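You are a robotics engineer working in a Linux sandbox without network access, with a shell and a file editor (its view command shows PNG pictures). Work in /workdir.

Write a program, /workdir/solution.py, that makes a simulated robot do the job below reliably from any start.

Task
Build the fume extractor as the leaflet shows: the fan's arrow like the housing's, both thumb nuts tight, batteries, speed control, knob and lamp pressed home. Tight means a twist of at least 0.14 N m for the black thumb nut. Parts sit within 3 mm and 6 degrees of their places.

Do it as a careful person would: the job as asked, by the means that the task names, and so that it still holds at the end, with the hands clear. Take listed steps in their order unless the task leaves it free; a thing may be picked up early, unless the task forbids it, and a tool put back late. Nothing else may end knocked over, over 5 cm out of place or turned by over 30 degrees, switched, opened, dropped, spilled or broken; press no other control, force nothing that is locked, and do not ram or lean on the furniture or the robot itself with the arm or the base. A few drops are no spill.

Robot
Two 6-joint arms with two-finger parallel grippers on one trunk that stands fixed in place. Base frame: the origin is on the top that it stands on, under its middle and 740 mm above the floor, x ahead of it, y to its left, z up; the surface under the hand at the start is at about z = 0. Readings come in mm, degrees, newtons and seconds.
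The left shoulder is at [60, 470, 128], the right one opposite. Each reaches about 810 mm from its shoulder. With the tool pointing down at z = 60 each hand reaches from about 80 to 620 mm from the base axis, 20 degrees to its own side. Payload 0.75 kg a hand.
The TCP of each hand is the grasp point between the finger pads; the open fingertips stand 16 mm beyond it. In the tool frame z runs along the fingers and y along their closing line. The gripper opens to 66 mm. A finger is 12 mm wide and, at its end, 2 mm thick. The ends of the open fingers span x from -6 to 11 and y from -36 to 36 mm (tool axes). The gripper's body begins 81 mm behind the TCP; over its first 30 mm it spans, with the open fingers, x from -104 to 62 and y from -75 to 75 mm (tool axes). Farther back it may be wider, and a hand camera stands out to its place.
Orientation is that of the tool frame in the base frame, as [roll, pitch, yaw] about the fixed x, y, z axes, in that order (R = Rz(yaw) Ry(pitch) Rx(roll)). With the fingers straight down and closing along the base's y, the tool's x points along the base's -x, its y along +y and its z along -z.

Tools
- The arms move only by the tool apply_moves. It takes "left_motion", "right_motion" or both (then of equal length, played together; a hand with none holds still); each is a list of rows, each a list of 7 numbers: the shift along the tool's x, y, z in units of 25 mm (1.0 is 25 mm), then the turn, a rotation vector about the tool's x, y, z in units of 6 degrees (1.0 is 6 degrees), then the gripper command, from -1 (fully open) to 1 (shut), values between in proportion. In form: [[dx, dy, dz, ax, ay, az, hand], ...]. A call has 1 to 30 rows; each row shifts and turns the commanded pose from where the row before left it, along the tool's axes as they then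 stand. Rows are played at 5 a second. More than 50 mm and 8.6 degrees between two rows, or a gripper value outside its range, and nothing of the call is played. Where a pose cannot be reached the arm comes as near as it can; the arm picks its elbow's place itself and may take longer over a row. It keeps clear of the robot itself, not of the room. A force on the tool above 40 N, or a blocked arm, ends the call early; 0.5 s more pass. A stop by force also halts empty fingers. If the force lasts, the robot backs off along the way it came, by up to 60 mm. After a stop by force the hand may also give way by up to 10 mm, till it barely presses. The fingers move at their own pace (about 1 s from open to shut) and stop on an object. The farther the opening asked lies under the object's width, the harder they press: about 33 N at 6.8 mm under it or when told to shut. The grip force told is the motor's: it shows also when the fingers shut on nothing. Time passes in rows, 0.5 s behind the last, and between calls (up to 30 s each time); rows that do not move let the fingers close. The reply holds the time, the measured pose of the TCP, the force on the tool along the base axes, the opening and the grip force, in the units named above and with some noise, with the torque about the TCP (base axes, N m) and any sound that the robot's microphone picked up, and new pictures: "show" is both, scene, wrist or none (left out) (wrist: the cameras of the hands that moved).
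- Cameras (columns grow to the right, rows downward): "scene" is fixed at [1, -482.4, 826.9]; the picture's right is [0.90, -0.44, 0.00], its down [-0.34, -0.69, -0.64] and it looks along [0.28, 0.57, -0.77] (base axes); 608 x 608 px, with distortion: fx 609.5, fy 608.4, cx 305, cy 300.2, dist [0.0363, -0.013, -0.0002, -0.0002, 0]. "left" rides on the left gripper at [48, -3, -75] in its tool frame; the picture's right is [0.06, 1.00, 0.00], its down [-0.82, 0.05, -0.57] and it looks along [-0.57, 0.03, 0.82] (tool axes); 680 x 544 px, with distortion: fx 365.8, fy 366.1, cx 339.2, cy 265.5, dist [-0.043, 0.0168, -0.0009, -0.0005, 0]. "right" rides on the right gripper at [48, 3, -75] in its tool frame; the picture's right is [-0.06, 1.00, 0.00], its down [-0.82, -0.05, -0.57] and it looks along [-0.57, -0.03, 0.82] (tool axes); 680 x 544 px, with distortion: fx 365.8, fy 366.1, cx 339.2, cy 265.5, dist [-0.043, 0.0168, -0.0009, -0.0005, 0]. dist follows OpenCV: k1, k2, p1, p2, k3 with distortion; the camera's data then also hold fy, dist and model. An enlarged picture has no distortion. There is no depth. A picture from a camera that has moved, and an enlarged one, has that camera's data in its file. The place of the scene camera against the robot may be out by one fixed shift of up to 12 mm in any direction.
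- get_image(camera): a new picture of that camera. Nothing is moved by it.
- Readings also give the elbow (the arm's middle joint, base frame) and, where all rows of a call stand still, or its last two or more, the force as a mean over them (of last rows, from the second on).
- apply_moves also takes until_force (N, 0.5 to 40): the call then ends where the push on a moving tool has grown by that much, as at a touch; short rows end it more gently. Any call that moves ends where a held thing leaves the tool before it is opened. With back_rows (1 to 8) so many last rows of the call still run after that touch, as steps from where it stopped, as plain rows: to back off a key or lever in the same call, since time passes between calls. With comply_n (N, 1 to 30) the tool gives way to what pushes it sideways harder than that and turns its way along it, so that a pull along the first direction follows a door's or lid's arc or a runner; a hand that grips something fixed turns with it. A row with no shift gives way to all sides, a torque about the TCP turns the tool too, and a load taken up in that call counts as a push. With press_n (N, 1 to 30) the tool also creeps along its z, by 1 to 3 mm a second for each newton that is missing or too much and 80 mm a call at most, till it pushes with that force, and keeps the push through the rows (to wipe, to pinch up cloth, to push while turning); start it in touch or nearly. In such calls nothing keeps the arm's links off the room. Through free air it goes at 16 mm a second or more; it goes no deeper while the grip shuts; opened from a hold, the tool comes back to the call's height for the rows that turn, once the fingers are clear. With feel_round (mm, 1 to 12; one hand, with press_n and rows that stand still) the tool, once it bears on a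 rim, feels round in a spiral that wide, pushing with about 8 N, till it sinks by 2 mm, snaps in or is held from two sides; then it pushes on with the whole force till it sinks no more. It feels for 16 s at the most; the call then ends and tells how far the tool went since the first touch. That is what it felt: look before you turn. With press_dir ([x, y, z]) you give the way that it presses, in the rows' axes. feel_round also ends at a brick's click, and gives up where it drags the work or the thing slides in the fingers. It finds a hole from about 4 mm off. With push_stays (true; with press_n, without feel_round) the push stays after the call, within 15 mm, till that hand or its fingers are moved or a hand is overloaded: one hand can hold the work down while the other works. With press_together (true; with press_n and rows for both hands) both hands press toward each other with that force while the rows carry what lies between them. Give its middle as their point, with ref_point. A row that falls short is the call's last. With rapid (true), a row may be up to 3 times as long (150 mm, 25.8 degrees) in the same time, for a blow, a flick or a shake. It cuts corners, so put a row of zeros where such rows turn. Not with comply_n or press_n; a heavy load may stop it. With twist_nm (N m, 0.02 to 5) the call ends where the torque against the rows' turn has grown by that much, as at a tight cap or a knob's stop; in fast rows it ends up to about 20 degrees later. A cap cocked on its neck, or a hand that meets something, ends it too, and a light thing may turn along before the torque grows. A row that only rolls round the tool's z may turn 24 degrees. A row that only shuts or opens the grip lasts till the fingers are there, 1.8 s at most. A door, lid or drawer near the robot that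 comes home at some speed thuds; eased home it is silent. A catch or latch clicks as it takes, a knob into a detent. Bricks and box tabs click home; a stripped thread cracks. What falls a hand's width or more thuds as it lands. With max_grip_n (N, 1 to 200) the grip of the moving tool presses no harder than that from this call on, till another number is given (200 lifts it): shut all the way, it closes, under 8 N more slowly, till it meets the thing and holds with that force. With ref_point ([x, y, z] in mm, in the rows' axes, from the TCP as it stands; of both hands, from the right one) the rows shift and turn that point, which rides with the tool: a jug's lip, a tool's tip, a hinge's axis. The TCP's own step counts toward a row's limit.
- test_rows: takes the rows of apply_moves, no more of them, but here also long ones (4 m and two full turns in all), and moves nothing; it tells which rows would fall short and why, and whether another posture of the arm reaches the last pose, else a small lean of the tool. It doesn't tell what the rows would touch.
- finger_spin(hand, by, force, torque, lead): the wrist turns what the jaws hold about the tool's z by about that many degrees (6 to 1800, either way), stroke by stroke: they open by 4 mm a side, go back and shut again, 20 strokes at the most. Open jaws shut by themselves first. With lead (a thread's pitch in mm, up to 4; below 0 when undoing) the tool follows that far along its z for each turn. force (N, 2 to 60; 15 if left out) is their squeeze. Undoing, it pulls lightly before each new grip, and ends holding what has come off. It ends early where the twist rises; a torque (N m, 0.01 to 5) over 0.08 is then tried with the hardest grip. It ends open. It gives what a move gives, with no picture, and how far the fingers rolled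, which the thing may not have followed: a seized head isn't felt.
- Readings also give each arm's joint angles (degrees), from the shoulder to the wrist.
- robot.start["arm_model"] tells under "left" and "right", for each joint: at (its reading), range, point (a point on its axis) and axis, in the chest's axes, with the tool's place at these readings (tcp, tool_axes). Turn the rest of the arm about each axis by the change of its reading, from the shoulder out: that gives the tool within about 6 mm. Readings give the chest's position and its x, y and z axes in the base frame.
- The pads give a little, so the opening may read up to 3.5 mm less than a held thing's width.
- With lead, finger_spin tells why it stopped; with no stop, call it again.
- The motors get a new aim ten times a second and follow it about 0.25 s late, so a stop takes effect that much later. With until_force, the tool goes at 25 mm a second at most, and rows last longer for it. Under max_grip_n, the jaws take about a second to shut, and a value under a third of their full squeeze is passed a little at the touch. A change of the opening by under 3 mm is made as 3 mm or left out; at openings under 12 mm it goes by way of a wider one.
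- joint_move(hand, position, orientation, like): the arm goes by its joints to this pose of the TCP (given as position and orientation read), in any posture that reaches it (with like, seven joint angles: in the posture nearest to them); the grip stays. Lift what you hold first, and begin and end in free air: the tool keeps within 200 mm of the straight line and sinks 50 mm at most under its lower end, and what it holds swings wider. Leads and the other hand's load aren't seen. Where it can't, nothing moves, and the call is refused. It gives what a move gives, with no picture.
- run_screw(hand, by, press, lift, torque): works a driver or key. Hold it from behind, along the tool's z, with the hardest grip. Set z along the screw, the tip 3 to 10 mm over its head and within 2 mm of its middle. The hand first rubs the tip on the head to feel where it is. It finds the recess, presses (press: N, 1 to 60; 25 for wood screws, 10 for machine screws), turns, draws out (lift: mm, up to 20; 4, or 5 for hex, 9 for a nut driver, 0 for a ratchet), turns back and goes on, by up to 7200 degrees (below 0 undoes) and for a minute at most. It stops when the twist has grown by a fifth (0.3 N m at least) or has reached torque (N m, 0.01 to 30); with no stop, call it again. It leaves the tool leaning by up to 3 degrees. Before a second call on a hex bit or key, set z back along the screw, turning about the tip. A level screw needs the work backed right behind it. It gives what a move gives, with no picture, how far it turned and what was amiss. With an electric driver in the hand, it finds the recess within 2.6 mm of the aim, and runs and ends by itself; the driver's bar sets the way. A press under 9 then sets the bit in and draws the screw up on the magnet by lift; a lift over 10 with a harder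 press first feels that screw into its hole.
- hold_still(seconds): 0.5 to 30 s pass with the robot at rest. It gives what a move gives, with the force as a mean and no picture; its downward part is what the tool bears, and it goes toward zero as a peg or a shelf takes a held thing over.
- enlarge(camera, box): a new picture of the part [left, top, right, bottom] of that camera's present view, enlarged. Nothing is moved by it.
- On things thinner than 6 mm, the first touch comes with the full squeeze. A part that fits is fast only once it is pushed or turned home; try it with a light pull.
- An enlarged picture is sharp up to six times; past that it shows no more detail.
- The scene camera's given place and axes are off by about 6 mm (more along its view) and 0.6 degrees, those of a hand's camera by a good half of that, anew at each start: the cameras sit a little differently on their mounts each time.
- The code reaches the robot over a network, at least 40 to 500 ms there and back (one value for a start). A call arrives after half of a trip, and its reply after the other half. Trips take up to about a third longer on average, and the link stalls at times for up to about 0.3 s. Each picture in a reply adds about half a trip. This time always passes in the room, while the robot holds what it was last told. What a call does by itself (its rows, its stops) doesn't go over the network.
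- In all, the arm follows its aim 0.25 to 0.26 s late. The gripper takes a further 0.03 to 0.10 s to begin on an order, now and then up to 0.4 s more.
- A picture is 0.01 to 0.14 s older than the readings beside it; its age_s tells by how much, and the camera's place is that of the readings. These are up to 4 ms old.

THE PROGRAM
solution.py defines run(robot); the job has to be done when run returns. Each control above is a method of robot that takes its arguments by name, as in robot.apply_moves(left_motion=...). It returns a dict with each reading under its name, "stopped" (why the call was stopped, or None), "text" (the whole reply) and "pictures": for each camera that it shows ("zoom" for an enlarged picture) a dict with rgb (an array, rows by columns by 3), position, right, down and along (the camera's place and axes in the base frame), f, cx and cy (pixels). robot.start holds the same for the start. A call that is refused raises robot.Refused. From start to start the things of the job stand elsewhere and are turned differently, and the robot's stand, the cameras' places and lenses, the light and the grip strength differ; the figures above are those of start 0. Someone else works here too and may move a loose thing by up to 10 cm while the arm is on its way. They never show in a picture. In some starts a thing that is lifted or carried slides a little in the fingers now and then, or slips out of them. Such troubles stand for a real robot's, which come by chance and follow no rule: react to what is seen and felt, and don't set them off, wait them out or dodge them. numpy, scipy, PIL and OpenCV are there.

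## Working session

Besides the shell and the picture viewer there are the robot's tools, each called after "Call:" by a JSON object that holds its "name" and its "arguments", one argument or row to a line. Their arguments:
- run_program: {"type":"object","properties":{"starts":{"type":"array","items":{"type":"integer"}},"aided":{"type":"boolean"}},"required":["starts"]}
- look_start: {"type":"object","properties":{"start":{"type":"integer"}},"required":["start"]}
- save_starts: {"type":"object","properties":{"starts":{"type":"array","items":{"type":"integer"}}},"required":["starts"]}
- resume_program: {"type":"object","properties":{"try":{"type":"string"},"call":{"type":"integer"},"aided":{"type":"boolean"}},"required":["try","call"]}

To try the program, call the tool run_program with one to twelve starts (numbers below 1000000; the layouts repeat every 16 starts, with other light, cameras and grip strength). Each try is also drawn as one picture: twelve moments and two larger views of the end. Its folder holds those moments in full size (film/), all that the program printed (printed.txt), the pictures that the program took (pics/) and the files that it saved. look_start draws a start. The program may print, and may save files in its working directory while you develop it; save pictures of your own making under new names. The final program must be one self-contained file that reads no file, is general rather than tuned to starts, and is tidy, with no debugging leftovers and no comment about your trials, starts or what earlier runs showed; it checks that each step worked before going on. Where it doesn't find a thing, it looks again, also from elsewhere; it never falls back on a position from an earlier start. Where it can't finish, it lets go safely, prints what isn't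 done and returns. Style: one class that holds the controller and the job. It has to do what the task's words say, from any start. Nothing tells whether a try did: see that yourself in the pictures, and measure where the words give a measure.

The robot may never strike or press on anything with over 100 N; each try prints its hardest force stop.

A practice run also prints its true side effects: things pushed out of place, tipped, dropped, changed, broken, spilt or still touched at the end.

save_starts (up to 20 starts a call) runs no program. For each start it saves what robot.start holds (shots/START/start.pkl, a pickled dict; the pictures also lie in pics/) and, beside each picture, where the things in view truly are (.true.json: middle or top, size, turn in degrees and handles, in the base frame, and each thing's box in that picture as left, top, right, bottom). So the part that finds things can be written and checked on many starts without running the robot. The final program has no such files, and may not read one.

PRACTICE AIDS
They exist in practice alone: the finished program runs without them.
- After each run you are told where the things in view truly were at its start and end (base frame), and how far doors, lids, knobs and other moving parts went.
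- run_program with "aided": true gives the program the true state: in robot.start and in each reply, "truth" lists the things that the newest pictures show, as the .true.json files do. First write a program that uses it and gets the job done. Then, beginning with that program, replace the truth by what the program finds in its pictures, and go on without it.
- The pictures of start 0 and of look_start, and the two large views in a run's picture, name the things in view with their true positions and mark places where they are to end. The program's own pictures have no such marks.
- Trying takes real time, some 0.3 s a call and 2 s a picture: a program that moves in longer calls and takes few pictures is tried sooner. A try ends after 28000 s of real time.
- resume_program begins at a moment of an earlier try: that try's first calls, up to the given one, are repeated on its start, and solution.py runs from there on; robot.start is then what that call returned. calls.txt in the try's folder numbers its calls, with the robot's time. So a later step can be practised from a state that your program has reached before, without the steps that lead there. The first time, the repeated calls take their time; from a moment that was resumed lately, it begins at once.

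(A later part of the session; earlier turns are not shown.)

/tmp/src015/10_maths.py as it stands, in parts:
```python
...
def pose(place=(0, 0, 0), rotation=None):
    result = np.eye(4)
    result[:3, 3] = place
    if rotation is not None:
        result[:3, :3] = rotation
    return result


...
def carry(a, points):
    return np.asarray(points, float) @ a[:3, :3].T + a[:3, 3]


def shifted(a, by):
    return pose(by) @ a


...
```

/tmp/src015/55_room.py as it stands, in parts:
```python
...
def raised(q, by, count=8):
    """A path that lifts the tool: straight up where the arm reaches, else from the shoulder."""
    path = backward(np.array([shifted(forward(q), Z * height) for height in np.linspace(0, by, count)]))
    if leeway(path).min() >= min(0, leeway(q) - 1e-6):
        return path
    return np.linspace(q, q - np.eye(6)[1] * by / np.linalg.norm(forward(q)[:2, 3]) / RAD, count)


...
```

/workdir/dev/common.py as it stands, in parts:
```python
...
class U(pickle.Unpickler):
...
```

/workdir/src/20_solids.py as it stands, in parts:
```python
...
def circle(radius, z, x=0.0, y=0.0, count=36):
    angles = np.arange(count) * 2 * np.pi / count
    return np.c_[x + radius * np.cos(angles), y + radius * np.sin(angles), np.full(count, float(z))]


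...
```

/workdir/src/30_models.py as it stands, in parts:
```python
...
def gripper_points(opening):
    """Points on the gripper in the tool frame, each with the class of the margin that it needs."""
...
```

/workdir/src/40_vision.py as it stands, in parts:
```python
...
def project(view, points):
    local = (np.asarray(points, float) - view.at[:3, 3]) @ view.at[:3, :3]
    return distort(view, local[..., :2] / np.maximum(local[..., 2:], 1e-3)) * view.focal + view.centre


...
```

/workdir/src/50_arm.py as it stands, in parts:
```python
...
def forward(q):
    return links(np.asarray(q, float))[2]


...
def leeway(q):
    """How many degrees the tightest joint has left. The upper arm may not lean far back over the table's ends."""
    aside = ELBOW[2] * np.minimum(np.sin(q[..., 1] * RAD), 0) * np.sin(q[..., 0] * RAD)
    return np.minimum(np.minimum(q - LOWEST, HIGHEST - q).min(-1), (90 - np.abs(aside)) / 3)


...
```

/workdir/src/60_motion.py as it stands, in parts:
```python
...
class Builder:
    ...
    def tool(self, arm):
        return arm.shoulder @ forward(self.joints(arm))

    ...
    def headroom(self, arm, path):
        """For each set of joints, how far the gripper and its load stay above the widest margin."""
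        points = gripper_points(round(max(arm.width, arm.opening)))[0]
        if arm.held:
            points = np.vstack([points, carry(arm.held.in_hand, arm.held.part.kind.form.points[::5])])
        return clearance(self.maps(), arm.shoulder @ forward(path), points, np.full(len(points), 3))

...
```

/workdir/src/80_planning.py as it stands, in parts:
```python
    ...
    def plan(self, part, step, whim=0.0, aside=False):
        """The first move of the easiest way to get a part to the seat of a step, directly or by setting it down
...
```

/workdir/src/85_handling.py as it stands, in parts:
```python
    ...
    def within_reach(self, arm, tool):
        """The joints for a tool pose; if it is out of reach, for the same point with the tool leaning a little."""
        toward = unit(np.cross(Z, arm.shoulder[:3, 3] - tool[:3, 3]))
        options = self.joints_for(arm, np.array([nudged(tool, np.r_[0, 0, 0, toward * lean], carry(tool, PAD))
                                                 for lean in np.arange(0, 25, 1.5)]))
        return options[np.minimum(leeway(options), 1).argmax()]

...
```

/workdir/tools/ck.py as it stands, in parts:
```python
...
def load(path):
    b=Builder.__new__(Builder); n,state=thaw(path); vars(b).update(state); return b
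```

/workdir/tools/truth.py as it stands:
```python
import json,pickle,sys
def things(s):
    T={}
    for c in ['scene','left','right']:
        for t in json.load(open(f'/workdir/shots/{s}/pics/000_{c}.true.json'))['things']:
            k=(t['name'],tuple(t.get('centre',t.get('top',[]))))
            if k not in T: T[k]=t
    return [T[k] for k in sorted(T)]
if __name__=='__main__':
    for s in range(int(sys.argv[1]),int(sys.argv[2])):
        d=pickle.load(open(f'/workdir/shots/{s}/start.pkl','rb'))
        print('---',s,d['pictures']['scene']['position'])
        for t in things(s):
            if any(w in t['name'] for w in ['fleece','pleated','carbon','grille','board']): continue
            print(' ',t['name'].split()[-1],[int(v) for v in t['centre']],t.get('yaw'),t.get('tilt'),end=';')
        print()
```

```bash
cd /workdir && cat src/70_looking.py src/75_inventory.py
```

```text
    # ------------------------------------------------------------ looking

    def bodies(self, without=None):
        return [(self.site, np.eye(4)), (TABLE, np.eye(4))] + [
            (part.kind.form, part.pose) for part in self.parts if part is not without and part.pose is not None]

    def look(self, arm):
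        """Takes a picture with a hand's camera, finds the camera's pose from the site and learns from that."""
        self.regain_aim(arm)
        view = make_view(self.send(arm, arm.aim[None], show="wrist")["pictures"][arm.side])
        tool, others = self.tool(arm), self.bodies()[1:]
        view.at, pivot = tool @ arm.mount, tool[:3, 3]
        self.block(view, arm, tool)
        rough = len(arm.sightings) < 3
        result = fit([view], self.site, np.eye(4), [1.5, 1.5, 1.5, 0.3, 0.3, 0.3], others, pivot=pivot)
        if rough or result.score < 0.5 and result.count > 150:
            sought = seek_site(view, self.site, others, pivot)
            result = sought if sought.score > max(result.score + 0.15 * (not rough), 0.55) else result
        view.score, view.sighted = result.score, result.score > (0.55 if rough else 0.42) and result.count > 40
        if view.sighted:
            view.at = inverse(result.pose) @ view.at
            slopes = jacobian(arm.shoulder, self.joints(arm), pivot)
            trust = min(1, 100 / result.count) * min(1, result.score / 0.65) ** 4
            spread = (np.linalg.inv(trust * result.information + 1e-3 * np.eye(6))
                      + slopes @ np.diag(SLACK_SPREAD ** 2) @ slopes.T)
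            arm.sightings.append(Record(q=arm.read, way=arm.way, camera=view.at, pivot=pivot, jacobian=slopes,
                                        whitener=np.linalg.inv(np.linalg.cholesky(spread))))
            calibrate(arm)
        view.tool = view.at @ inverse(arm.mount)
        self.block(view, arm, view.tool)
        if view.sighted and not rough:
            self.track_housing(view)
        del view.blockers[1:]
        return view

    @staticmethod
    def block(view, arm, tool):
        view.blockers = [(finger_shape(arm.held.width if arm.held else arm.width), tool)]
        view.blockers += [(arm.held.part.kind.form, tool @ arm.held.in_hand)] if arm.held else []

    def track_housing(self, view):
        """Follows the housing, which has some play between its stops, together with what is fitted to it."""
        others, best = [(BENCH, np.eye(4))] + self.bodies()[1:], None
        for yaw in (0, -1.2, 1.2):
            result = fit([view], HOUSING, nudged(self.housing, yaw * np.r_[0, 0, 0, Z]), [0.3, 0.3, 0.01, 0.01, 0.01, 0.3],
                         others)
            best = result if best is None or result.score > best.score + 0.06 else best
            if best.score > 0.65 or best.count < 40:
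                break
        if best.score > 0.5 and best.count > 40:
            found = pose(best.pose[:3, 3] * [1, 1, 0], turn(turn_vector(best.pose) * Z))
            for part in self.parts:
                part.pose = found @ inverse(self.housing) @ part.pose if part.fitted else part.pose
            self.housing, self.site = found, site_shape(found)

    def outlooks(self, arm, target=None, distance=(230, 340), slant=(0, 28), count=1500):
        """Random joint sets from which a hand's camera looks down at a target, or anywhere at the work area."""
        draw = self.random.uniform
        targets = np.c_[draw(-280, 160, count), draw(-400, 400, count), np.zeros(count)] if target is None else target
        looking = about(2, draw(0, 360, count)) @ about(1, 180 - np.sqrt(draw(*np.square(slant), count)))
        tools = np.tile(np.eye(4), (count, 1, 1))
        tools[:, :3, :3] = looking @ about(2, draw(0, 360, count)) @ about(1, np.full(count, 14.0))
        tools[:, :3, 3] = (targets - looking[..., 2] * draw(*distance, count)[:, None]
                           - tools[:, :3, :3] @ arm.mount[:3, 3])
        q = self.joints_for(arm, tools)
        q = q[(leeway(q) > 4) & (np.abs(q[:, 3]) < 70)]
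        q = q[self.headroom(arm, q) > (12 if len(arm.sightings) > 2 else 35)]
        return q[clearance(self.maps(), arm.shoulder @ forward(q), *gripper_points(OPEN)) > 0]

    def effort(self, arm, q):
        """About how many seconds it takes to get to each set of joints."""
        return (np.abs(q - self.joints(arm)) / [25, 25, 30, 38, 38, 38]).max(-1)

    def look_at(self, target, unlike=(), part=None, arms=None, **limits):
        """Looks at a place from nearby, with nothing in between, and from another side than earlier views did."""
        choices = []
        for arm in arms or self.arms:
            options = self.outlooks(arm, target, **limits)
            cameras = arm.shoulder @ forward(options) @ arm.mount
            rays = cameras[:, :3, 3] - target
            novelty = np.min([np.linalg.norm(unit(rays) - unit(view.at[:3, 3] - target), axis=1)
                              + 0.2 * np.linalg.norm(cameras[:, :3, 0] - view.at[:3, 0], axis=1) for view in unlike]
                             + [np.full(len(options), 0.9)], 0)
            hidden = sum(cast(self.bodies(part), target + 0.5 * corner, rays)[0] < 1
                         for corner in circle(part.kind.radius, 4, count=5)) if part else 0
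            costs = self.effort(arm, options) - 10 * novelty + 4 * hidden + 5 * self.parked(arm)
            choices += [(costs.min(), arm, options[costs.argmin()])] if len(options) else []
        if not choices:
            raise Trouble("a place can't be looked at")
        _, arm, q = min(choices, key=lambda choice: choice[0])
        arm.opening = OPEN
        self.travel(self.use(arm), q)
        return self.look(arm)

    def in_sight(self, view):
        rays = WORK_AREA - view.at[:3, 3]
        seen = (np.linalg.norm(rays, axis=1) < 430) & (unit(rays)[:, 2] < -0.7)
        seen[seen] = unhidden(view, WORK_AREA[seen], self.bodies(), 25)
        return seen

    def scan(self, arm, need, count):
        """Looks from where most of the work area that needs a look is in sight; returns the views."""
        views, fingers = [], finger_shape(OPEN + 6)
        with self.keeping_high(), contextlib.suppress(Trouble):
            for _ in range(count):
                arm.opening = OPEN
                options = self.outlooks(arm, count=700)[:90]
                gains = np.array([need @ self.in_sight(Record(**{**vars(arm.lens), "at": tool @ arm.mount,
                                                                 "blockers": [(fingers, tool)]}))
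                                  for tool in arm.shoulder @ forward(options)])
                if gains.max(initial=0) < 14:
                    break
                self.travel(self.use(arm), options[(gains / (6 + self.effort(arm, options))).argmax()])
                views.append(self.look(arm))
                need[self.in_sight(views[-1])] *= 0.25
        return views

    @contextlib.contextmanager
    def keeping_high(self):
        """Keeps the hands above anything that may stand in the work area unseen."""
        self.furniture.append(UNSEEN)
        try:
            yield
        finally:
            self.furniture.pop()

    def survey(self):
        """Finds the site, calibrates both arms on it and returns views of the whole work area."""
        site = rough_site(make_view(self.robot.start["pictures"]["scene"]))
        for arm in self.arms:
            arm.shoulder = arm.rough_shoulder = inverse(site) @ arm.base
        stands = [(inverse(site)[:3, 3], 60, 700)] + [(arm.shoulder[:3, 3], 110, 190) for arm in self.arms]
        self.furniture = [lathe([(radius, 0), (radius, top)], "black", *place[:2]) for place, radius, top in stands]
        self.furniture += [box(LEAFLET_X + 15 * i, 400, -330, 330, 0, 30 * (i + 1), "white") for i in range(10)]
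        self.furniture += [box(-100, 200, -640, BOARD.y0 - 30, 0, 90, "blue")]
        self.furniture += [box(-560, 400, y + 118 * np.sign(y), 720 * np.sign(y), 0, 900, "white")
                           for y in (arm.shoulder[1, 3] for arm in self.arms)]
        free = heights_at(height_maps(self.furniture), 1, SEARCH_GRID) == 0
        self.ground = np.where(free, ground_level(SEARCH_GRID), np.nan)
        need, views = np.ones(len(WORK_AREA)), []
        for arm in self.arms[::-1]:
            first = []
            for _ in range(12):
                with self.keeping_high(), contextlib.suppress(Trouble):
                    first.append(self.look_at(np.array([-30.0, 0, 30]), first, arms=[arm], distance=(280, 380),
                                              slant=(0, 40)))
                    need[self.in_sight(first[-1])] *= 0.4 if first[-1].sighted else 1
                if len(arm.sightings) == 3:
                    break
            else:
                raise Trouble("the housing was not found")
            views += [view for view in first if view.sighted] + self.scan(arm, need, 7)
        return views

    # ------------------------------------------------------------ keeping track of the parts

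    def inventory(self, views):
        """Finds the parts: first those that stand in the holders, then the loose ones."""
        self.parts = [Record(kind=kind, pose=None, fitted=False, origin=None) for kind, _ in STEPS]
        for kind, (x, y, _) in zip((FAN, CARBON, PLEATED, FLEECE, GRILLE, GRILLE), HOLDERS):
            next(part for part in self.parts if part.kind is kind and part.pose is None).pose = pose((x, y, HOLDER_FLOOR))
        for part in [part for part in self.parts if part.pose is not None]:
            self.find_at(views, part, part.pose)
        order = [LID, PLEATED, CARBON, BATTERY, LAMP, KNOB, FAN, FLEECE, CONTROL, GRILLE, NUT]
        for part in sorted(self.parts, key=lambda part: order.index(part.kind)):
            if part.pose is None:
                self.find_in(views, part, [self.ground], 0.5)

    def find_in(self, views, part, floors, certain=1.0):
        """Searches views for a part; a find that is not certain has to be borne out by a closer look."""
        others = self.bodies(part)
        results = [result for floor in floors for result in search(views, part.kind, others, floor)]
        for result in sorted(results, key=lambda result: -result.quality)[:3]:
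            part.pose = result.pose
            with contextlib.suppress(Trouble):
                if (result.quality > certain and (part.kind is not NUT or part.pose[2, 2] > 0.99)
                        or result.quality > 0.15 and self.examine(part)):
                    return True
        part.pose = None
        return False

    def relocate(self, views, part):
        """Measures a loose part's pose from views of about where it is; tells whether it is there."""
        kind, others = part.kind, self.bodies(part)
        place, starts = carry(part.pose, kind.middle), [part.pose]
        level = max(carry(part.pose, kind.form.corners)[:, 2].min(), 0)
        for view in views:
            view.novel = ~explained(view, others)
            starts += guesses(view, kind, place, level if level > BOARD.top + 5 else None, 2)
        result = max((locate(views, kind, start, others, (12, 6, 3)) for start in starts), key=lambda r: r.quality)
        found = result.quality > 0.42 or result.belief > 0.62
        if found:
            part.pose = nearest_twin(kind, result.pose, part.pose, kind.lookalikes)
        return found

    def examine(self, part):
        place, views = carry(part.pose, part.kind.middle), []
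        for _ in range(2):
            views.append(self.look_at(place, views, part, distance=np.add((130, 200), part.kind.radius), slant=(0, 35)))
        return self.relocate(views, part)

    def recover(self, part, seat):
        """Looks for a part around the place where it was last known, then farther and farther from there."""
        place = np.zeros(3) if part.pose is None else carry(part.pose, part.kind.middle)
        hints = [where for where in (seat, shifted(seat, 5 * Z), part.origin) if where is not None]
        part.pose, views = None, []
        tops = heights_at(self.maps(), 3 * (part.kind.radius > 50), SEARCH_GRID)
        floors = [self.ground, np.where(tops > self.ground + 4, tops, np.nan)]
        for radius in (110, 110, 250, 900, 900):
            need = 1.0 * (np.linalg.norm((WORK_AREA - place)[:, :2], axis=1) < radius)
            for arm in sorted(self.arms, key=lambda arm: np.linalg.norm(arm.shoulder[:3, 3] - place)):
                fresh = self.scan(arm, need, 3 if radius < 200 else 6)
                views = views[-12:] + fresh
                if fresh and (any(self.find_at(views, part, hint) for hint in hints) or self.find_in(views, part, floors)):
                    return
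        raise Trouble(f"the {part.kind.name} can't be found")

    def find_at(self, views, part, where):
        """Tells whether views show a part at a pose that it is likely to have."""
        others = self.bodies(part)
        views = views_of(views, part.kind, carry(where, part.kind.middle) + 0.3 * part.kind.size * Z, others, 3)
        result = judged(views, part.kind, where, others, [1, 1, 1, 1, 1, 1], (4, 3)) if len(views) > 1 else None
        part.pose = result.pose if result and (result.quality > 0.3 or result.belief > 0.55) else None
        return part.pose is not None

    def read_arrow(self, part, views=()):
        """Makes sure which way round the fan lies, from its arrow and the label on its hub."""
        place, others, views = carry(part.pose, part.kind.middle), self.bodies(part), list(views)
        for _ in range(6):
            if views:
                part.pose, lead = arrow_turn(views, part.kind, part.pose, others)
                if lead > 40:
                    return
            views.append(self.look_at(place, views, part, distance=(170, 260), slant=(20, 55)))
        raise Lost("the fan's arrow can't be seen", part)
```

View /workdir/runs/019_start23/scene.png

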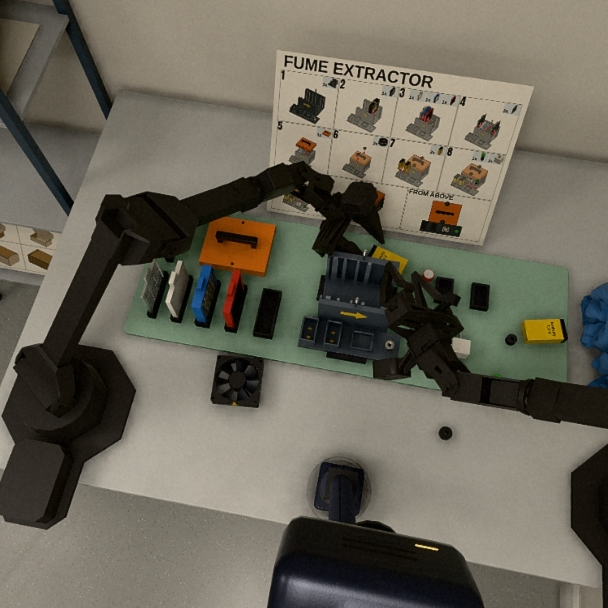

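```bash
cd /workdir && ls runs/019_start23 runs/018_start23 | head -60; cat dev/peek.py dev/common.py dev/full.py tools/dry.py tools/plantest.py tools/ck.py tools/lib.py
```

```text
runs/018_start23:
calls.txt
ck125.pkl
ck152.pkl
ck175.pkl
ck203.pkl
ck230.pkl
ck258.pkl
ck387.pkl
ck46.pkl
ck510.pkl
ck529.pkl
ck548.pkl
ck584.pkl
ck593.pkl
ck601.pkl
ck612.pkl
ck620.pkl
ck628.pkl
ck639.pkl
ck647.pkl
ck72.pkl
ck99.pkl
film
film.png
log.pkl
looks
looks.pkl
notes.txt
pics
printed.txt
solution.py

runs/019_start23:
calls.txt
film
film.png
looks
notes.txt
pics
printed.txt
scene.pkl
scene.png
solution.py
tool.pkl
v0.pkl
v0.png
v1.pkl
v1.png

def run(robot):
    b = begin(robot, '/workdir/runs/018_start23/ck46.pkl')
    b.take(robot.start); L, R = b.arms; R.aim = None
    def snap(name, r): cv2.imwrite(name + '.png', np.asarray(r['rgb'])[..., ::-1]); pickle.dump({k: v for k, v in r.items()}, open(name + '.pkl', 'wb'))
    pickle.dump(b.tool(L), open('tool.pkl', 'wb'))
    for i, (eye, target) in enumerate([((110, -210, 170), (60, 40, 70)), ((-60, -130, 220), (50, 55, 90))]):
        best = None
        for roll in range(0, 360, 15):
            cam = pose(eye, swing(Z, unit(np.subtract(target, eye))) @ turn(Z * roll)); q = b.joints_for(R, cam @ inverse(R.mount))
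            if b.headroom(R, q[None])[0] > 0 and (best is None or leeway(q) > leeway(best)): best = q
        print(best, leeway(best))
        b.travel(R, best); v = b.look(R); cv2.imwrite(f'v{i}.png', v.rgb[..., ::-1]); pickle.dump(slim(v), open(f'v{i}.pkl', 'wb'))
    snap('scene', robot.get_image(camera='scene')['pictures']['scene'])


import pickle, time, io, os, sys, traceback
np.set_printoptions(precision=2, suppress=True, linewidth=200)
KINDS = {k.name: k for k, _ in STEPS}
NOTES = None; LIMIT = 2600
def note(*a):
    print(f'[{ROBOT.n} {ROBOT.clock:.0f}s]', *a, file=NOTES, flush=True)
class Logged:
    def __init__(s, robot): s.r = robot; s.start = robot.start; s.Refused = robot.Refused; s.log = []; s.n = 0; s.clock = robot.start.get('clock', 0)
    def __getattr__(s, name):
        def call(**k):
            r = getattr(s.r, name)(**k); s.n += 1; s.clock = r.get('clock', s.clock); s.last = r
            s.log.append((name, k, {a: b for a, b in r.items() if a != 'pictures'}))
            if r.get('stopped'): note('   STOP', name, r['stopped'])
            extra = [l for l in r.get('text', '').split('\n') if not l.startswith(('clock', 'left_', 'right_', 'chest', 'left joints', 'right joints', 'stops so far'))]
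            if any(extra): note('   TEXT', ' / '.join(extra)[:400])
            if s.clock > LIMIT: raise SystemExit
            return r
        return call
def slim(v): return Record(**{**vars(v), 'smooth': None, 'slopes': None, 'masks': None, 'ground': None, 'novel': None})
class P(pickle.Pickler):
    def persistent_id(s, o):
        if isinstance(o, Record):
            for n, k in KINDS.items():
                if o is k: return ('k', n)
                if o is k.form: return ('f', n)
        if isinstance(o, np.ndarray) and o.ndim == 3 and o.size > 500000:
            return ('i', cv2.imencode('.png', o)[1].tobytes()) if o.dtype == np.uint8 else ('n', 0)
        if isinstance(o, np.ndarray) and o.ndim == 2 and o.size > 200000: return ('n', 0)
class U(pickle.Unpickler):
    def persistent_load(s, p):
        return None if p[0] == 'n' else cv2.imdecode(np.frombuffer(p[1], np.uint8), 1) if p[0] == 'i' else KINDS[p[1]] if p[0] == 'k' else KINDS[p[1]].form
    def find_class(s, m, n): return globals()[n] if 'run_path' in m else super().find_class(m, n)
def thaw(path):
    n, state = U(open(path, 'rb')).load()
    for v in state.get('recent', []): v.smooth = cv2.GaussianBlur(v.rgb.astype(np.float32), (0, 0), .7)
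    return n, state
def checkpoint(b, tag='', full=False):
    state = {k: v for k, v in vars(b).items() if k != 'robot' and not callable(v)}
    state['cached_maps'] = (None, None)
    state.pop('last_view', 0)
    P(open(f'ck{ROBOT.n}.pkl', 'wb')).dump((ROBOT.n, state)); note('CHECKPOINT', tag)
def begin(robot, resume=None):
    global ROBOT, NOTES
    ROBOT = Logged(robot); NOTES = open('notes.txt', 'w')
    if resume:
        b = Builder.__new__(Builder); ROBOT.n, state = thaw(resume); vars(b).update(state); b.robot = ROBOT
    else: b = Builder(ROBOT)
    os.makedirs('looks', exist_ok=True)
    def wrap(name, after):
        f = getattr(b, name)
        def g(*a, **k):
            before = {arm.side: (b.tool(arm), arm.held and arm.held.in_hand) for arm in b.arms}
            r = f(*a, **k); after(before, r, *a[:after.__code__.co_argcount - 2]); return r
        setattr(b, name, g)
    def keep(view, bodies):
        im = view.rgb.copy()
        for form, where, c in bodies:
            for u, v in trace(view, form, where, [(f, w) for f, w, _ in bodies if f is not form], 2500).pixels.round().astype(int): im[v, u] = c
        cv2.imwrite(f'looks/{ROBOT.n}.jpg', im[..., ::-1], [1, 92])
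    def everything(): return [(f, w, (255, 0, 255) if f is b.site else (0, 255, 255)) for f, w in b.bodies() if f is not TABLE]
    def looked(before, view, arm):
        b.last_view = view; note('look', arm.side[0], f'{view.score:.2f}', difference(view.tool, before[arm.side][0]), 'H', difference(b.housing, np.eye(4))[[0, 1, 5]]); record_look(b, arm, view, ROBOT.n)
    def loaded(before, r, arm):
        h = arm.held; note('  load', f'{r:.2f}', 'change', difference(h.in_hand, before[arm.side][1], PAD), 'total', difference(h.in_hand, vars(h).setdefault('first', before[arm.side][1]), PAD), 'w', arm.width)
        keep(b.last_view, everything() + [(h.part.kind.form, b.last_view.tool @ h.in_hand, (0, 255, 0))])
    def sighted(before, r, arm, part, *a):
        note('  part', part.kind.name, carry(part.pose, part.kind.middle), 'axis', part.pose[:3, 2]); keep(b.last_view, everything())
    wrap('look', looked); wrap('sight_load', loaded); wrap('sight_part', sighted)
    wrap('settle', lambda before, r, arm, goal, point=None: note('  settle from', difference(before[arm.side][0], goal, point), 'to', difference(b.tool(arm), goal, point)))
    wrap('push', lambda before, r, arm, goal, force, *a: note('  push', force, 'miss', difference(b.tool(arm), goal, carry(goal, arm.held.in_hand[:3, 3] if arm.held else PAD)), 'F', arm.force))
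    wrap('follow', lambda before, r, arm, path, **k: note('  followed', len(path), difference(b.tool(arm), arm.shoulder @ forward(path[-1])), arm.force) if sys._getframe(2).f_code.co_name in ('slide', 'tip_up') else 0)
    wrap('set_opening', lambda before, r, arm, o, *a: note('  opening', round(o, 1), arm.width, 'moved', difference(b.tool(arm), before[arm.side][0])))
    def spy(name, before=None, after=None):
        f = getattr(b, name)
        def g(*a, **k):
            if before: before(*a)
            try: r = f(*a, **k)
            except Exception as e:
                if not getattr(e, 'told', 0): note('TROUBLE in', name, repr(e), [s.name for s in traceback.extract_tb(e.__traceback__) if s.name != 'g'][-4:]); e.told = 1
                raise
            if after: after(r, *a)
            return r
        setattr(b, name, g)
    def where(p): return None if p.pose is None else (carry(p.pose, p.kind.middle).round(1), p.pose[:3, 2])
    def inventoried(r, views):
        for p in b.parts: note('  have', p.kind.name, where(p))
        b.recent = views; checkpoint(b, 'inventory'); b.recent = []
    def gauged(r, part, step, views):
        v = b.last_view; seat = b.seat(step); q = judged([v], part.kind, part.pose, b.bodies(part), [.1] * 6, (3,))
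        note('GAUGE', part.kind.name, f'{r:.1f} q{q.belief:.2f}', difference(nearest_twin(part.kind, part.pose, seat), seat)); b.keep(v)
    def found(r, part, *a):
        note('FOUND', part.kind.name, where(part))
        b.keep(b.last_view)
        checkpoint(b, 'found')
    def searched(r, views, part, *a):
        if getattr(b, 'searching', 0): b.recent = views; checkpoint(b, f'search {part.kind.name} {r}'); b.recent = []
    spy('inventory', after=inventoried); spy('pick', tell); spy('gauge', after=gauged); spy('back_off', lambda: note('BACK OFF'))
    spy('advance', after=lambda r, step, whim: checkpoint(b, f'DONE {step} {STEPS[step][0].name}' if r else f'in {step}')); spy('make_way'); spy('withdraw')
    spy('recover', lambda p, s: (note('RECOVER', p.kind.name, where(p)), setattr(b, 'searching', 1)), found); spy('find_in', after=searched)
    spy('find_at', after=lambda r, views, part, w: r and note('  at hint', part.kind.name))
    spy('confirm', after=lambda r, p, v: (note('  lies', where(p)), b.keep(v[0]))); spy('examine', after=lambda r, p, *a: (note('EXAMINE', p.kind.name, r, where(p)), b.keep(b.last_view)))
    spy('press_down', lambda p, f: note('PRESS DOWN', p.kind.name, f)); spy('stand_up', lambda p: note('STAND UP', where(p))); spy('shove', lambda p: note('SHOVE', where(p)))
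    spy('stroke', after=lambda r, arm, axis, end, *a: note('  stroke to', end, r, 'got', arm.read[5].round(1), 'off', carry(b.tool(arm), NUT_GRIP) - axis[:3, 3], 'T', ROBOT.last[arm.side + '_torque'], 'F', arm.force, 'w', arm.width, ROBOT.last[arm.side + '_gripper_force']))
    b.keep = lambda v: keep(v, everything())
    return b
def end(): pickle.dump(ROBOT.log, open('log.pkl', 'wb')); pickle.dump(LOOKS, open('looks.pkl', 'wb')); note('cpu', round(time.process_time()), 'MB', __import__('resource').getrusage(0).ru_maxrss // 1024)
def tell(m): note('PLAN', m.part.kind.name, m.arm.side, 'w', m.width, 'tilt', round(angle_between(m.pick[:3, 2], -Z)), '->', round(angle_between((m.goal @ inverse(m.part.pose) @ m.pick)[:3, 2], -Z)), 'seat' if m.seating else m.goal[:3, 3], 'cost', round(m.cost))
def which_start(robot):
    def key(s): return np.r_[s['left_position'], s['right_position'], s['pictures']['scene']['position']]
    return int(np.argmin([np.abs(key(pickle.load(open(f'/workdir/shots/{i}/start.pkl', 'rb'))) - key(robot.start)).sum() for i in range(16)]))
LOOKS = []
def record_look(b, arm, view, n):
    f, stack, names = sys._getframe(1), [], None
    while f:
        if f.f_code.co_name not in ('g', 'looked', 'look', '<lambda>', 'go_on', 'persist', 'build', 'run', '<module>'):
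            stack.append(f.f_code.co_name)
            if names is None and 'part' in f.f_locals and f.f_locals['part'] is not None: names = [i for i, p in enumerate(b.parts) if p is f.f_locals['part']]
        f = f.f_back
    LOOKS.append(dict(n=n, side=arm.side, at=view.at, tool=view.tool, opening=arm.held.width if arm.held else arm.width, stack=stack, part=names and names[0], score=view.score,
                      held=arm.held and ([p is arm.held.part for p in b.parts].index(True), arm.held.in_hand), poses=[p.pose for p in b.parts], fitted=[p.fitted for p in b.parts], housing=b.housing))

def run(robot):
    b = begin(robot); note('start', os.getcwd())
    try: b.build()
    except SystemExit: note('FAILED time'); print('FAILED time')
    except Exception: note('CRASH', traceback.format_exc()); raise
    finally: note('END'); end()
exec(open('/workdir/tools/plantest.py').read().split("if __name__"+"=='__main__':")[0])
class Dry(Builder):
    def regain_aim(s,arm): pass
    def joints(s,arm): return arm.q
    def follow(s,arm,path,still=1,learn=True,press=None,**o):
        jump=np.abs(np.diff(np.vstack([arm.q,path]),axis=0)).max()
        if jump>20: print(' JUMP',round(jump),end='')
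        if leeway(path).min()<-3: print(' LEE',leeway(path).min().round(),sys._getframe(1).f_code.co_name,end='')
        arm.q=path[-1];arm.width=arm.held.width if arm.held else arm.opening;s.rows+=len(path)+still+2.5;return dict(stopped=None)
    def set_opening(s,arm,o,**k): arm.opening=o;arm.width=o if o else s.w
    def look(s,arm): pass
    def sight_part(s,arm,part,r): return part.pose
    def sight_load(s,arm): return 1
    def examine(s,part,count=2): return True
def dry(s):
    b=builder(s);b.__class__=Dry;b.rows=0;b.heard=[]
    b.furniture+=[box(-560, 400, y + 118 * np.sign(y), 720 * np.sign(y), 0, 900, "white") for y in (arm.shoulder[1, 3] for arm in b.arms)]
    for arm in b.arms: arm.aim=None;arm.q=PARK.copy();arm.held=None;arm.width=arm.opening=66.
    return b
tl=lambda t:round(angle_between(t[:3,2],-Z))
if __name__=='__main__':
  for s in map(int,sys.argv[1:]):
    b=dry(s);print('==',s,end=' ');t0=time.time()
    b.robot=Record(Refused=KeyError);b.survey=b.inventory=lambda *a:0;b.gauge=lambda *a:0;b.snapped=lambda:True;b.confirm=b.read_arrow=lambda *a:0
    def pick(m,f=b.pick):
        b.w=m.width;print(f' {m.part.kind.name.split()[0][:4]}:{m.arm.side[0]}{m.width:.0f} {tl(m.pick)}>{tl(m.goal@inverse(m.part.pose)@m.pick)}',end='|'*int(m.seating));f(m)
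    def tighten(p,seat,f=b.tighten):
        b.w=21;f(p,seat)
    def stroke(arm,axis,end,*r,f=b.stroke,**k): f(arm,axis,end,*r,**k);return end>-100
    def shove(p,f=b.shove): print(' SHOVE',end='');f(p)
    def home(p,seat,h):
        if p.kind in PUSH_FITS: b.press_down(p,30)
    b.pick=pick;b.tighten=tighten;b.stroke=stroke;b.shove=shove;b.press=lambda *a:0;b.press_home=home
    b.build()
    print(round(time.time()-t0),'s',round(b.rows/5),'sim')
exec(open('/workdir/tools/findtest.py').read().split("if __name__")[0])
def builder(s,fresh=False):
    views,arms=load(s);b=Builder.__new__(Builder);b.random=np.random.default_rng(0);b.arms=arms;b.cached_maps=(None,None);b.parts=[]
    b.housing=np.eye(4);b.site=SITE
    site=inverse(arms[0].shoulder@inverse(arms[0].base))
    stands = [(inverse(site)[:3, 3], 60, 700)] + [(arm.shoulder[:3, 3], 110, 190) for arm in arms]
    b.furniture = [lathe([(radius, 0), (radius, top)], "black", *place[:2]) for place, radius, top in stands]
    b.furniture += [box(205 + 15 * i, 400, -330, 330, 0, 30 * (i + 1), "white") for i in range(10)]+[box(-100, 200, -640, BOARD.y0 - 30, 0, 90, "blue")]
    b.ground=np.where(heights_at(height_maps(b.furniture), 1, SEARCH_GRID) == 0, ground_level(SEARCH_GRID), np.nan)
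    f=f'/tmp/parts{s}.pkl'
    if fresh or not os.path.exists(f):
        b.examine=lambda part:print('[ex',part.kind.name,end='] ') or True;b.inventory(views)
        p=b.parts[0]
        if p.pose is not None: p.pose=arrow_turn(views_of(views,FAN,carry(p.pose,FAN.middle),b.bodies(p),3),FAN,p.pose,b.bodies(p))[0]
        pickle.dump([p.pose for p in b.parts],open(f,'wb'))
    b.parts=[Record(kind=k,pose=p,fitted=False,origin=None) for (k,_),p in zip(STEPS,pickle.load(open(f,'rb')))]
    return b
if __name__=='__main__':
  for s in map(int,sys.argv[1:]):
    t0=time.time();print(s,end=': ');b=builder(s,True);T=truth(s)
    for p in b.parts:
        if p.pose is None: print('MISSING',p.kind.name,end=' ');continue
        m=carry(p.pose,p.kind.middle);d,tl=min([(np.linalg.norm(m-c),t['tilt']) for k,c,t in T if k is p.kind]+[(999,0)])
        tilt=angle_between(p.pose[:3,2],Z)
        if d<999 and (d>2 or abs(tilt-tl)>5) and p.kind not in (FAN,GRILLE) or 2<d<999 and p.kind is FAN: print(f'{p.kind.name} d{d:.1f} t{tilt:.0f}/{tl}',end=' ')
    print(round(time.time()-t0),'s')
exec(open('/workdir/tools/lib.py').read())
exec(open('/workdir/dev/common.py').read())
def load(path):
    b=Builder.__new__(Builder); n,state=thaw(path); vars(b).update(state); return b
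import sys,pickle,time,glob,os,json;sys.path.insert(0,'/workdir/tools')
from build import source
from mont import mont
exec(source('98'))
SITE=site_shape(np.eye(4));FIXED=[(SITE,np.eye(4)),(TABLE,np.eye(4))]
np.set_printoptions(precision=2,suppress=True,linewidth=220)
def fat(v):
    v.smooth=cv2.GaussianBlur(v.rgb.astype(np.float32),(0,0),.7);v.ground=None;return v
def aims(log,side):
    """replays commanded joints from a call log"""
    base=pose((60,470 if side=='left' else -470,128));C=None;out=[]
    for n,k,r in log:
        if n=='joint_move' and k['hand']==side: C=pose(k['position'],Rotation.from_euler('xyz',k['orientation'],degrees=True).as_matrix())
        elif n=='apply_moves' and side+'_motion' in k:
            for row in k[side+'_motion']: C=C@pose(np.array(row[:3])*25,turn(np.array(row[3:6])*6))
        else: continue
        out.append(Record(t=r['clock'],aim=backward(inverse(base)@C),read=backward(inverse(base)@Builder.measured(side,r)),r=r,k=k,n=n))
    return out
def plot(series,out='/workdir/pics/m.png',W=1500,H=190):
    """series: list of (title,[(x,y,colour)...])"""
    im=np.full((H*len(series),W,3),255,np.uint8)
    for i,(title,curves) in enumerate(series):
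        xs=np.concatenate([c[0] for c in curves]);ys=np.concatenate([c[1] for c in curves])
        f=lambda x,y:np.c_[50+(x-xs.min())/(np.ptp(xs)+1e-9)*(W-60),i*H+H-8-(y-ys.min())/(np.ptp(ys)+1e-9)*(H-16)].astype(np.int32)
        st=10**np.floor(np.log10(np.ptp(ys)/2+1e-9));st*=1 if np.ptp(ys)/st<9 else 2 if np.ptp(ys)/st<14 else 5
        for y in np.arange(np.ceil(ys.min()/st)*st,ys.max(),st):
            p=f(np.array([xs.min(),xs.max()]),np.array([y,y]));cv2.line(im,p[0],p[1],(215,215,215));cv2.putText(im,f'{y:.1f}',(2,p[0,1]+4),0,.4,(0,0,0))
        for x,y,c in curves:
            p=f(np.array(x),np.array(y));cv2.polylines(im,[p],False,c,1,cv2.LINE_AA)
            for q in p: cv2.circle(im,q,2,c,-1)
        cv2.putText(im,title,(60,i*H+16),0,.5,(0,0,0))
    cv2.imwrite(out,im)
```

```bash
cd /workdir && cat src/40_vision.py | head -80; cat > /tmp/o.py <<'E'
exec(open('/workdir/tools/ck.py').read())
T=pickle.load(open('runs/019_start23/tool.pkl','rb'));print(T)
ims=[]
for i in range(2):
    v=U(open(f'runs/019_start23/v{i}.pkl','rb')).load()
    im=np.ascontiguousarray(cv2.imread(f'runs/019_start23/v{i}.png'))
    im=(255*(im/255.)**.55).astype(np.uint8)
    pts=carry(T,gripper_points(45)[0])
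    px=project(v,pts)
    px=px[0] if isinstance(px,tuple) else px
    for u,w in px[:,:2].round().astype(int): cv2.circle(im,(u,w),1,(0,255,0),-1)
    ims.append(im)
cv2.imwrite('pics/m.png',np.hstack(ims))
E
python3 /tmp/o.py
```

```text
# ---------------------------------------------------------------- pictures and edge fitting

def make_view(picture):
    """A picture with its lens; at is the camera's pose as the robot gives it."""
    axes = np.c_[picture["right"], picture["down"], picture["along"]]
    u, _, v = np.linalg.svd(axes)
    rgb = np.asarray(picture["rgb"])
    return Record(rgb=rgb, smooth=cv2.GaussianBlur(rgb.astype(np.float32), (0, 0), 0.7),
                  at=pose(picture["position"], u @ v), size=np.array(rgb.shape[1::-1]),
                  focal=np.array([picture["f"], picture.get("fy", picture["f"])], float),
                  centre=np.array([picture["cx"], picture["cy"]], float),
                  lens=np.array(picture.get("dist", np.zeros(5)), float), blockers=[],
                  slopes=None, masks=None, ground=None)


def distort(view, flat):
    k1, k2, p1, p2, k3 = view.lens
    x, y = flat[..., 0], flat[..., 1]
    r2 = np.minimum(x * x + y * y, 2.0)
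    scale = 1 + r2 * (k1 + r2 * (k2 + r2 * k3))
    return np.stack([x * scale + 2 * p1 * x * y + p2 * (r2 + 2 * x * x),
                     y * scale + p1 * (r2 + 2 * y * y) + 2 * p2 * x * y], -1)


def project(view, points):
    local = (np.asarray(points, float) - view.at[:3, 3]) @ view.at[:3, :3]
    return distort(view, local[..., :2] / np.maximum(local[..., 2:], 1e-3)) * view.focal + view.centre


def rays_through(view, pixels):
    wanted = (np.asarray(pixels, float) - view.centre) / view.focal
    flat = wanted.copy()
    for _ in range(5):
        flat += wanted - distort(view, flat)
    return np.concatenate([flat, np.ones(flat.shape[:-1] + (1,))], -1) @ view.at[:3, :3].T


def in_picture(view, pixels, margin=0.0):
    return ((pixels >= margin) & (pixels <= view.size - 1 - margin)).all(-1)


def colours_at(view, pixels):
    grid = pixels.astype(np.float32).reshape(len(pixels), -1, 2)
    found = cv2.remap(view.smooth, grid, None, cv2.INTER_LINEAR, borderMode=cv2.BORDER_REPLICATE)
    return found.reshape(pixels.shape[:-1] + (3,))


def trace(view, form, where, others=(), limit=900):
    """The edge points of a shape that a view should show, with the change of colour across each."""
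    eye = view.at[:3, 3]
    local_eye = carry(inverse(where), eye)
    facing = np.einsum("nkj,nj->nk", form.faces, unit(local_eye - form.points))
    front = facing > 0
    rim = front[:, 0] != front[:, 1]
    printed = form.marks[form.owner]
    crease = front.all(1) & ~form.smooth & ((form.faces[:, 0] * form.faces[:, 1]).sum(1) < 0.9)
    chosen = np.flatnonzero(np.where(printed, facing[:, 1] > 0.15, rim | crease))
    pixels = project(view, carry(where, form.points[chosen]))
    chosen = chosen[in_picture(view, pixels, 4)]
    chosen = chosen[::1 + len(chosen) // (2 * limit)]
    points, tangents = carry(where, form.points[chosen]), form.tangents[chosen] @ where[:3, :3].T
    pixels = project(view, points)
    along = project(view, points + 0.1 * tangents) - pixels
    depth = (points - eye) @ view.at[:3, 2]
    length = np.linalg.norm(along, axis=1) * 10 * depth / view.focal[0]
    normals = unit(along)[:, ::-1] * [1, -1]
    bodies = [(form, where), *others]
    sides = np.stack([pixels - 0.8 * normals, pixels + 0.8 * normals])
    reach, tones, found = (a.reshape(2, -1) for a in cast(bodies, eye, rays_through(view, sides).reshape(-1, 3)))
    gap = reach - depth
    slack = 1.0 + 4 * depth / view.focal[0]
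    own = (found == 0) & (np.abs(gap) < 3 * slack)
    seen = (gap.min(0) > -3 * slack) & own.any(0) & (length > 0.25) & ((gap > -0.3 * slack) | own).all(0)
    differ = tones[0] != tones[1]
    seen &= differ | (np.abs(gap).max(0) > 4 * slack) | (crease[chosen] & own.all(0))
    if view.blockers:
        wide = np.stack([pixels - 3 * normals, pixels + 3 * normals])
        blocked = cast(view.blockers, eye, rays_through(view, wide).reshape(-1, 3))[0].reshape(2, -1)
        seen &= (blocked > depth).all(0)
    known = differ & (tones >= 0).all(0)
[[  0.18   0.95  -0.24  94.18]
 [  0.57  -0.3   -0.77 -13.99]
 [ -0.8   -0.    -0.6   43.54]
 [  0.     0.     0.     1.  ]]
```

View /workdir/pics/m.png

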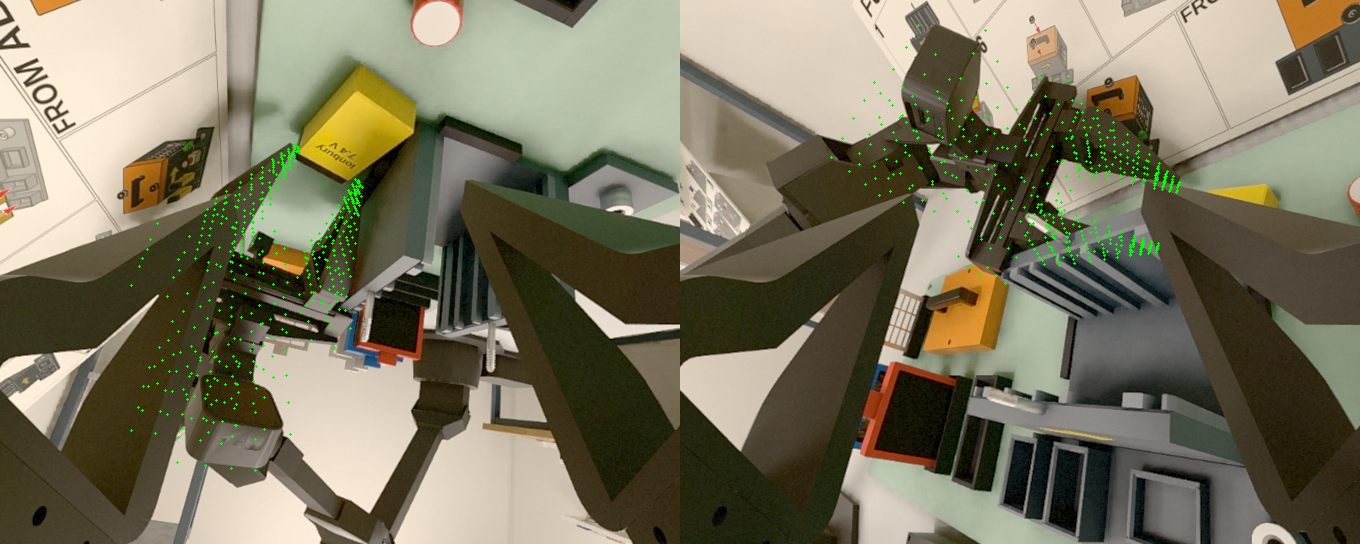

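```bash
cd /workdir && cat > /tmp/o.py <<'E'
exec(open('/workdir/tools/ck.py').read())
b=load('runs/018_start24/ck450.pkl')
for p in b.parts:
    if not p.fitted: print(p.kind.name, carry(p.pose,p.kind.middle), p.pose[:3,2])
ms=[b.plan(p,9) for p in b.parts[9:11]]
for m in ms:
    if m: 
        print(m.arm.side,m.cost,m.pick, m.seating)
        arm=m.arm; arm.opening=66
        q=b.within_reach(arm,shifted(m.pick,Z*40)); print(q,leeway(q))
        for by in (0,15,30,50,75,105,140,190,250):
            path=raised(q,by); print(by,path[-1],leeway(path).min().round(1),b.headroom(arm,path[-1:]), (arm.shoulder@forward(path[-1]))[:3,3])
E
python3 /tmp/o.py; python3 tools/truth.py 7 9 | cut -c1-220; cat src/10_maths.py
```

```text
battery [ -38.26 -145.22   17.99] [ 0.92  0.4  -0.  ]
battery [ -47.91 -341.55   18.  ] [-1.   -0.03 -0.  ]
speed control [  49.31 -284.62   20.99] [0.59 0.81 0.  ]
lamp [-133.44  -42.43   16.15] [-0.   -1.    0.07]
knob [ 167.73 -202.41    9.7 ] [1.  0.1 0. ]
right 121.19992916181704 [[  -0.92   -0.4    -0.    -46.49]
 [  -0.4     0.92   -0.   -148.84]
 [   0.     -0.     -1.     28.99]
 [   0.      0.      0.      1.  ]] False
[58.75 16.47 99.36  0.39 64.27 33.32] 30.0
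0 [58.75 16.47 99.36  0.39 64.27 33.32] 30.0 [24.75] [ -46.49 -148.84   68.99]
15 [58.75 15.3  97.98  0.38 66.83 33.33] 30.0 [39.75] [ -46.58 -148.81   83.99]
30 [58.75 14.24 96.45  0.37 69.41 33.35] 30.0 [54.75] [ -46.67 -148.79   98.99]
50 [58.75 13.02 94.19  0.37 72.89 33.38] 30.0 [74.75] [ -46.79 -148.75  118.99]
75 [58.75 11.79 90.99  0.36 77.32 33.41] 30.0 [99.75] [ -46.94 -148.7   143.99]
105 [58.75 10.79 86.57  0.35 82.74 33.44] 30.0 [129.75] [ -47.12 -148.65  173.99]
140 [58.75 10.29 80.55  0.35 89.26 33.48] 30.0 [155.49] [ -47.33 -148.58  208.99]
190 [58.75 11.04 69.93  0.36 99.13 33.54] 22.9 [205.49] [ -47.63 -148.49  258.98]
250 [ 58.75  15.06  52.21   0.38 112.83  33.63] 9.2 [265.49] [ -48.   -148.38  318.98]
right 83.09455897391021 [[   0.71    0.03    0.71  -71.5 ]
 [   0.02   -1.      0.02 -342.36]
 [   0.71    0.     -0.71   22.94]
 [   0.      0.      0.      1.  ]] False
[ 72.91 -17.49 159.95 -75.91  45.16 -48.57] 1.2657046045683888
0 [ 72.91 -17.49 159.95 -75.91  45.16 -48.57] 1.3 [-31.92] [ -71.79 -342.58   62.25]
15 [ 72.91 -20.94 159.95 -75.91  45.16 -48.57] -4.2 [-25.62] [ -70.71 -339.12   74.88]
30 [ 72.91 -24.39 159.95 -75.91  45.16 -48.57] -9.5 [-19.5] [ -69.87 -336.38   87.7 ]
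50 [ 72.91 -28.99 159.95 -75.91  45.16 -48.57] -16.3 [-11.63] [ -69.15 -333.88  105.03]
75 [ 72.91 -34.74 159.95 -75.91  45.16 -48.57] -24.5 [-21.37] [ -68.87 -332.62  126.88]
105 [ 72.91 -41.64 159.95 -75.91  45.16 -48.57] -33.5 [-9.03] [ -69.46 -333.86  153.11]
140 [ 72.91 -49.69 159.95 -75.91  45.16 -48.57] -42.9 [4.2] [ -71.4  -339.06  183.23]
190 [ 72.91 -61.19 159.95 -75.91  45.16 -48.57] -53.8 [10.86] [ -76.47 -353.29  224.27]
250 [ 72.91 -74.99 159.95 -75.91  45.16 -48.57] -62.3 [5.99] [ -85.8  -380.17  268.31]
--- 7 [-242.7  425.9  876.6]
  nut [126, -161, 6] 33.0 0;  nut [226, -285, 14] -66.0 0;  t-shirt [351, -477, 44] None None;  fan [147, 198, 13] 97.0 90;  housing [306, 22, 67] -90.0 0;  lid [403, 257, 30] -90.0 0;  lamp [213, -230, 16] -132.0 87;  b
--- 8 [-497.3 1136.2 1092. ]
  nut [308, -212, 14] 79.0 0;  nut [425, -237, 14] 20.0 0;  fan [184, 125, 40] 1.0 0;  housing [306, 22, 67] -90.0 0;  lid [403, 257, 30] -90.0 0;  lamp [200, -20, 16] 160.0 87;  battery [285, -319, 18] 2.0 90;  battery 
"""Builds the fume extractor: finds the parts with the cameras, plans the grasps and fits part after part."""
import contextlib
import functools
import itertools
from types import SimpleNamespace as Record

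import cv2
import numpy as np
from scipy import ndimage, optimize
from scipy.spatial import cKDTree
from scipy.spatial.transform import Rotation

# ---------------------------------------------------------------- poses (4 x 4 matrices, mm and degrees)

RAD = np.pi / 180
X, Y, Z = np.eye(3)


def unit(v):
    return v / np.maximum(np.linalg.norm(v, axis=-1, keepdims=True), 1e-12)


def turn(vector):
    return cv2.Rodrigues(np.asarray(vector, float) * RAD)[0]


def turn_vector(rotation):
    return Rotation.from_matrix(rotation[:3, :3]).as_rotvec() / RAD


def pose(place=(0, 0, 0), rotation=None):
    result = np.eye(4)
    result[:3, 3] = place
    if rotation is not None:
        result[:3, :3] = rotation
    return result


def turned(vector):
    return pose(rotation=turn(vector))


def inverse(a):
    return pose(-a[:3, :3].T @ a[:3, 3], a[:3, :3].T)


def carry(a, points):
    return np.asarray(points, float) @ a[:3, :3].T + a[:3, 3]


def shifted(a, by):
    return pose(by) @ a


def nudged(a, step, pivot=None):
    """Pose a, turned by step[3:] about the pivot (its own origin if none) and shifted by step[:3]."""
    pivot = a[:3, 3] if pivot is None else pivot
    rotation = turn(step[3:])
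    return pose(pivot - rotation @ pivot + step[:3], rotation) @ a


def difference(a, b, pivot=None):
    """The step that nudges b onto a."""
    pivot = b[:3, 3] if pivot is None else pivot
    change = a @ inverse(b)
    return np.r_[carry(change, pivot) - pivot, turn_vector(change)]


def angle_between(a, b):
    return np.arccos(np.clip(unit(a) @ unit(b), -1, 1)) / RAD


def swing(a, b):
    """The smallest rotation that takes direction a to direction b."""
    axis = np.cross(a, b)
    if np.linalg.norm(axis) < 1e-9:
        axis = np.cross(a, [0.36, 0.48, 0.8])
    return turn(unit(axis) * angle_between(a, b))
```

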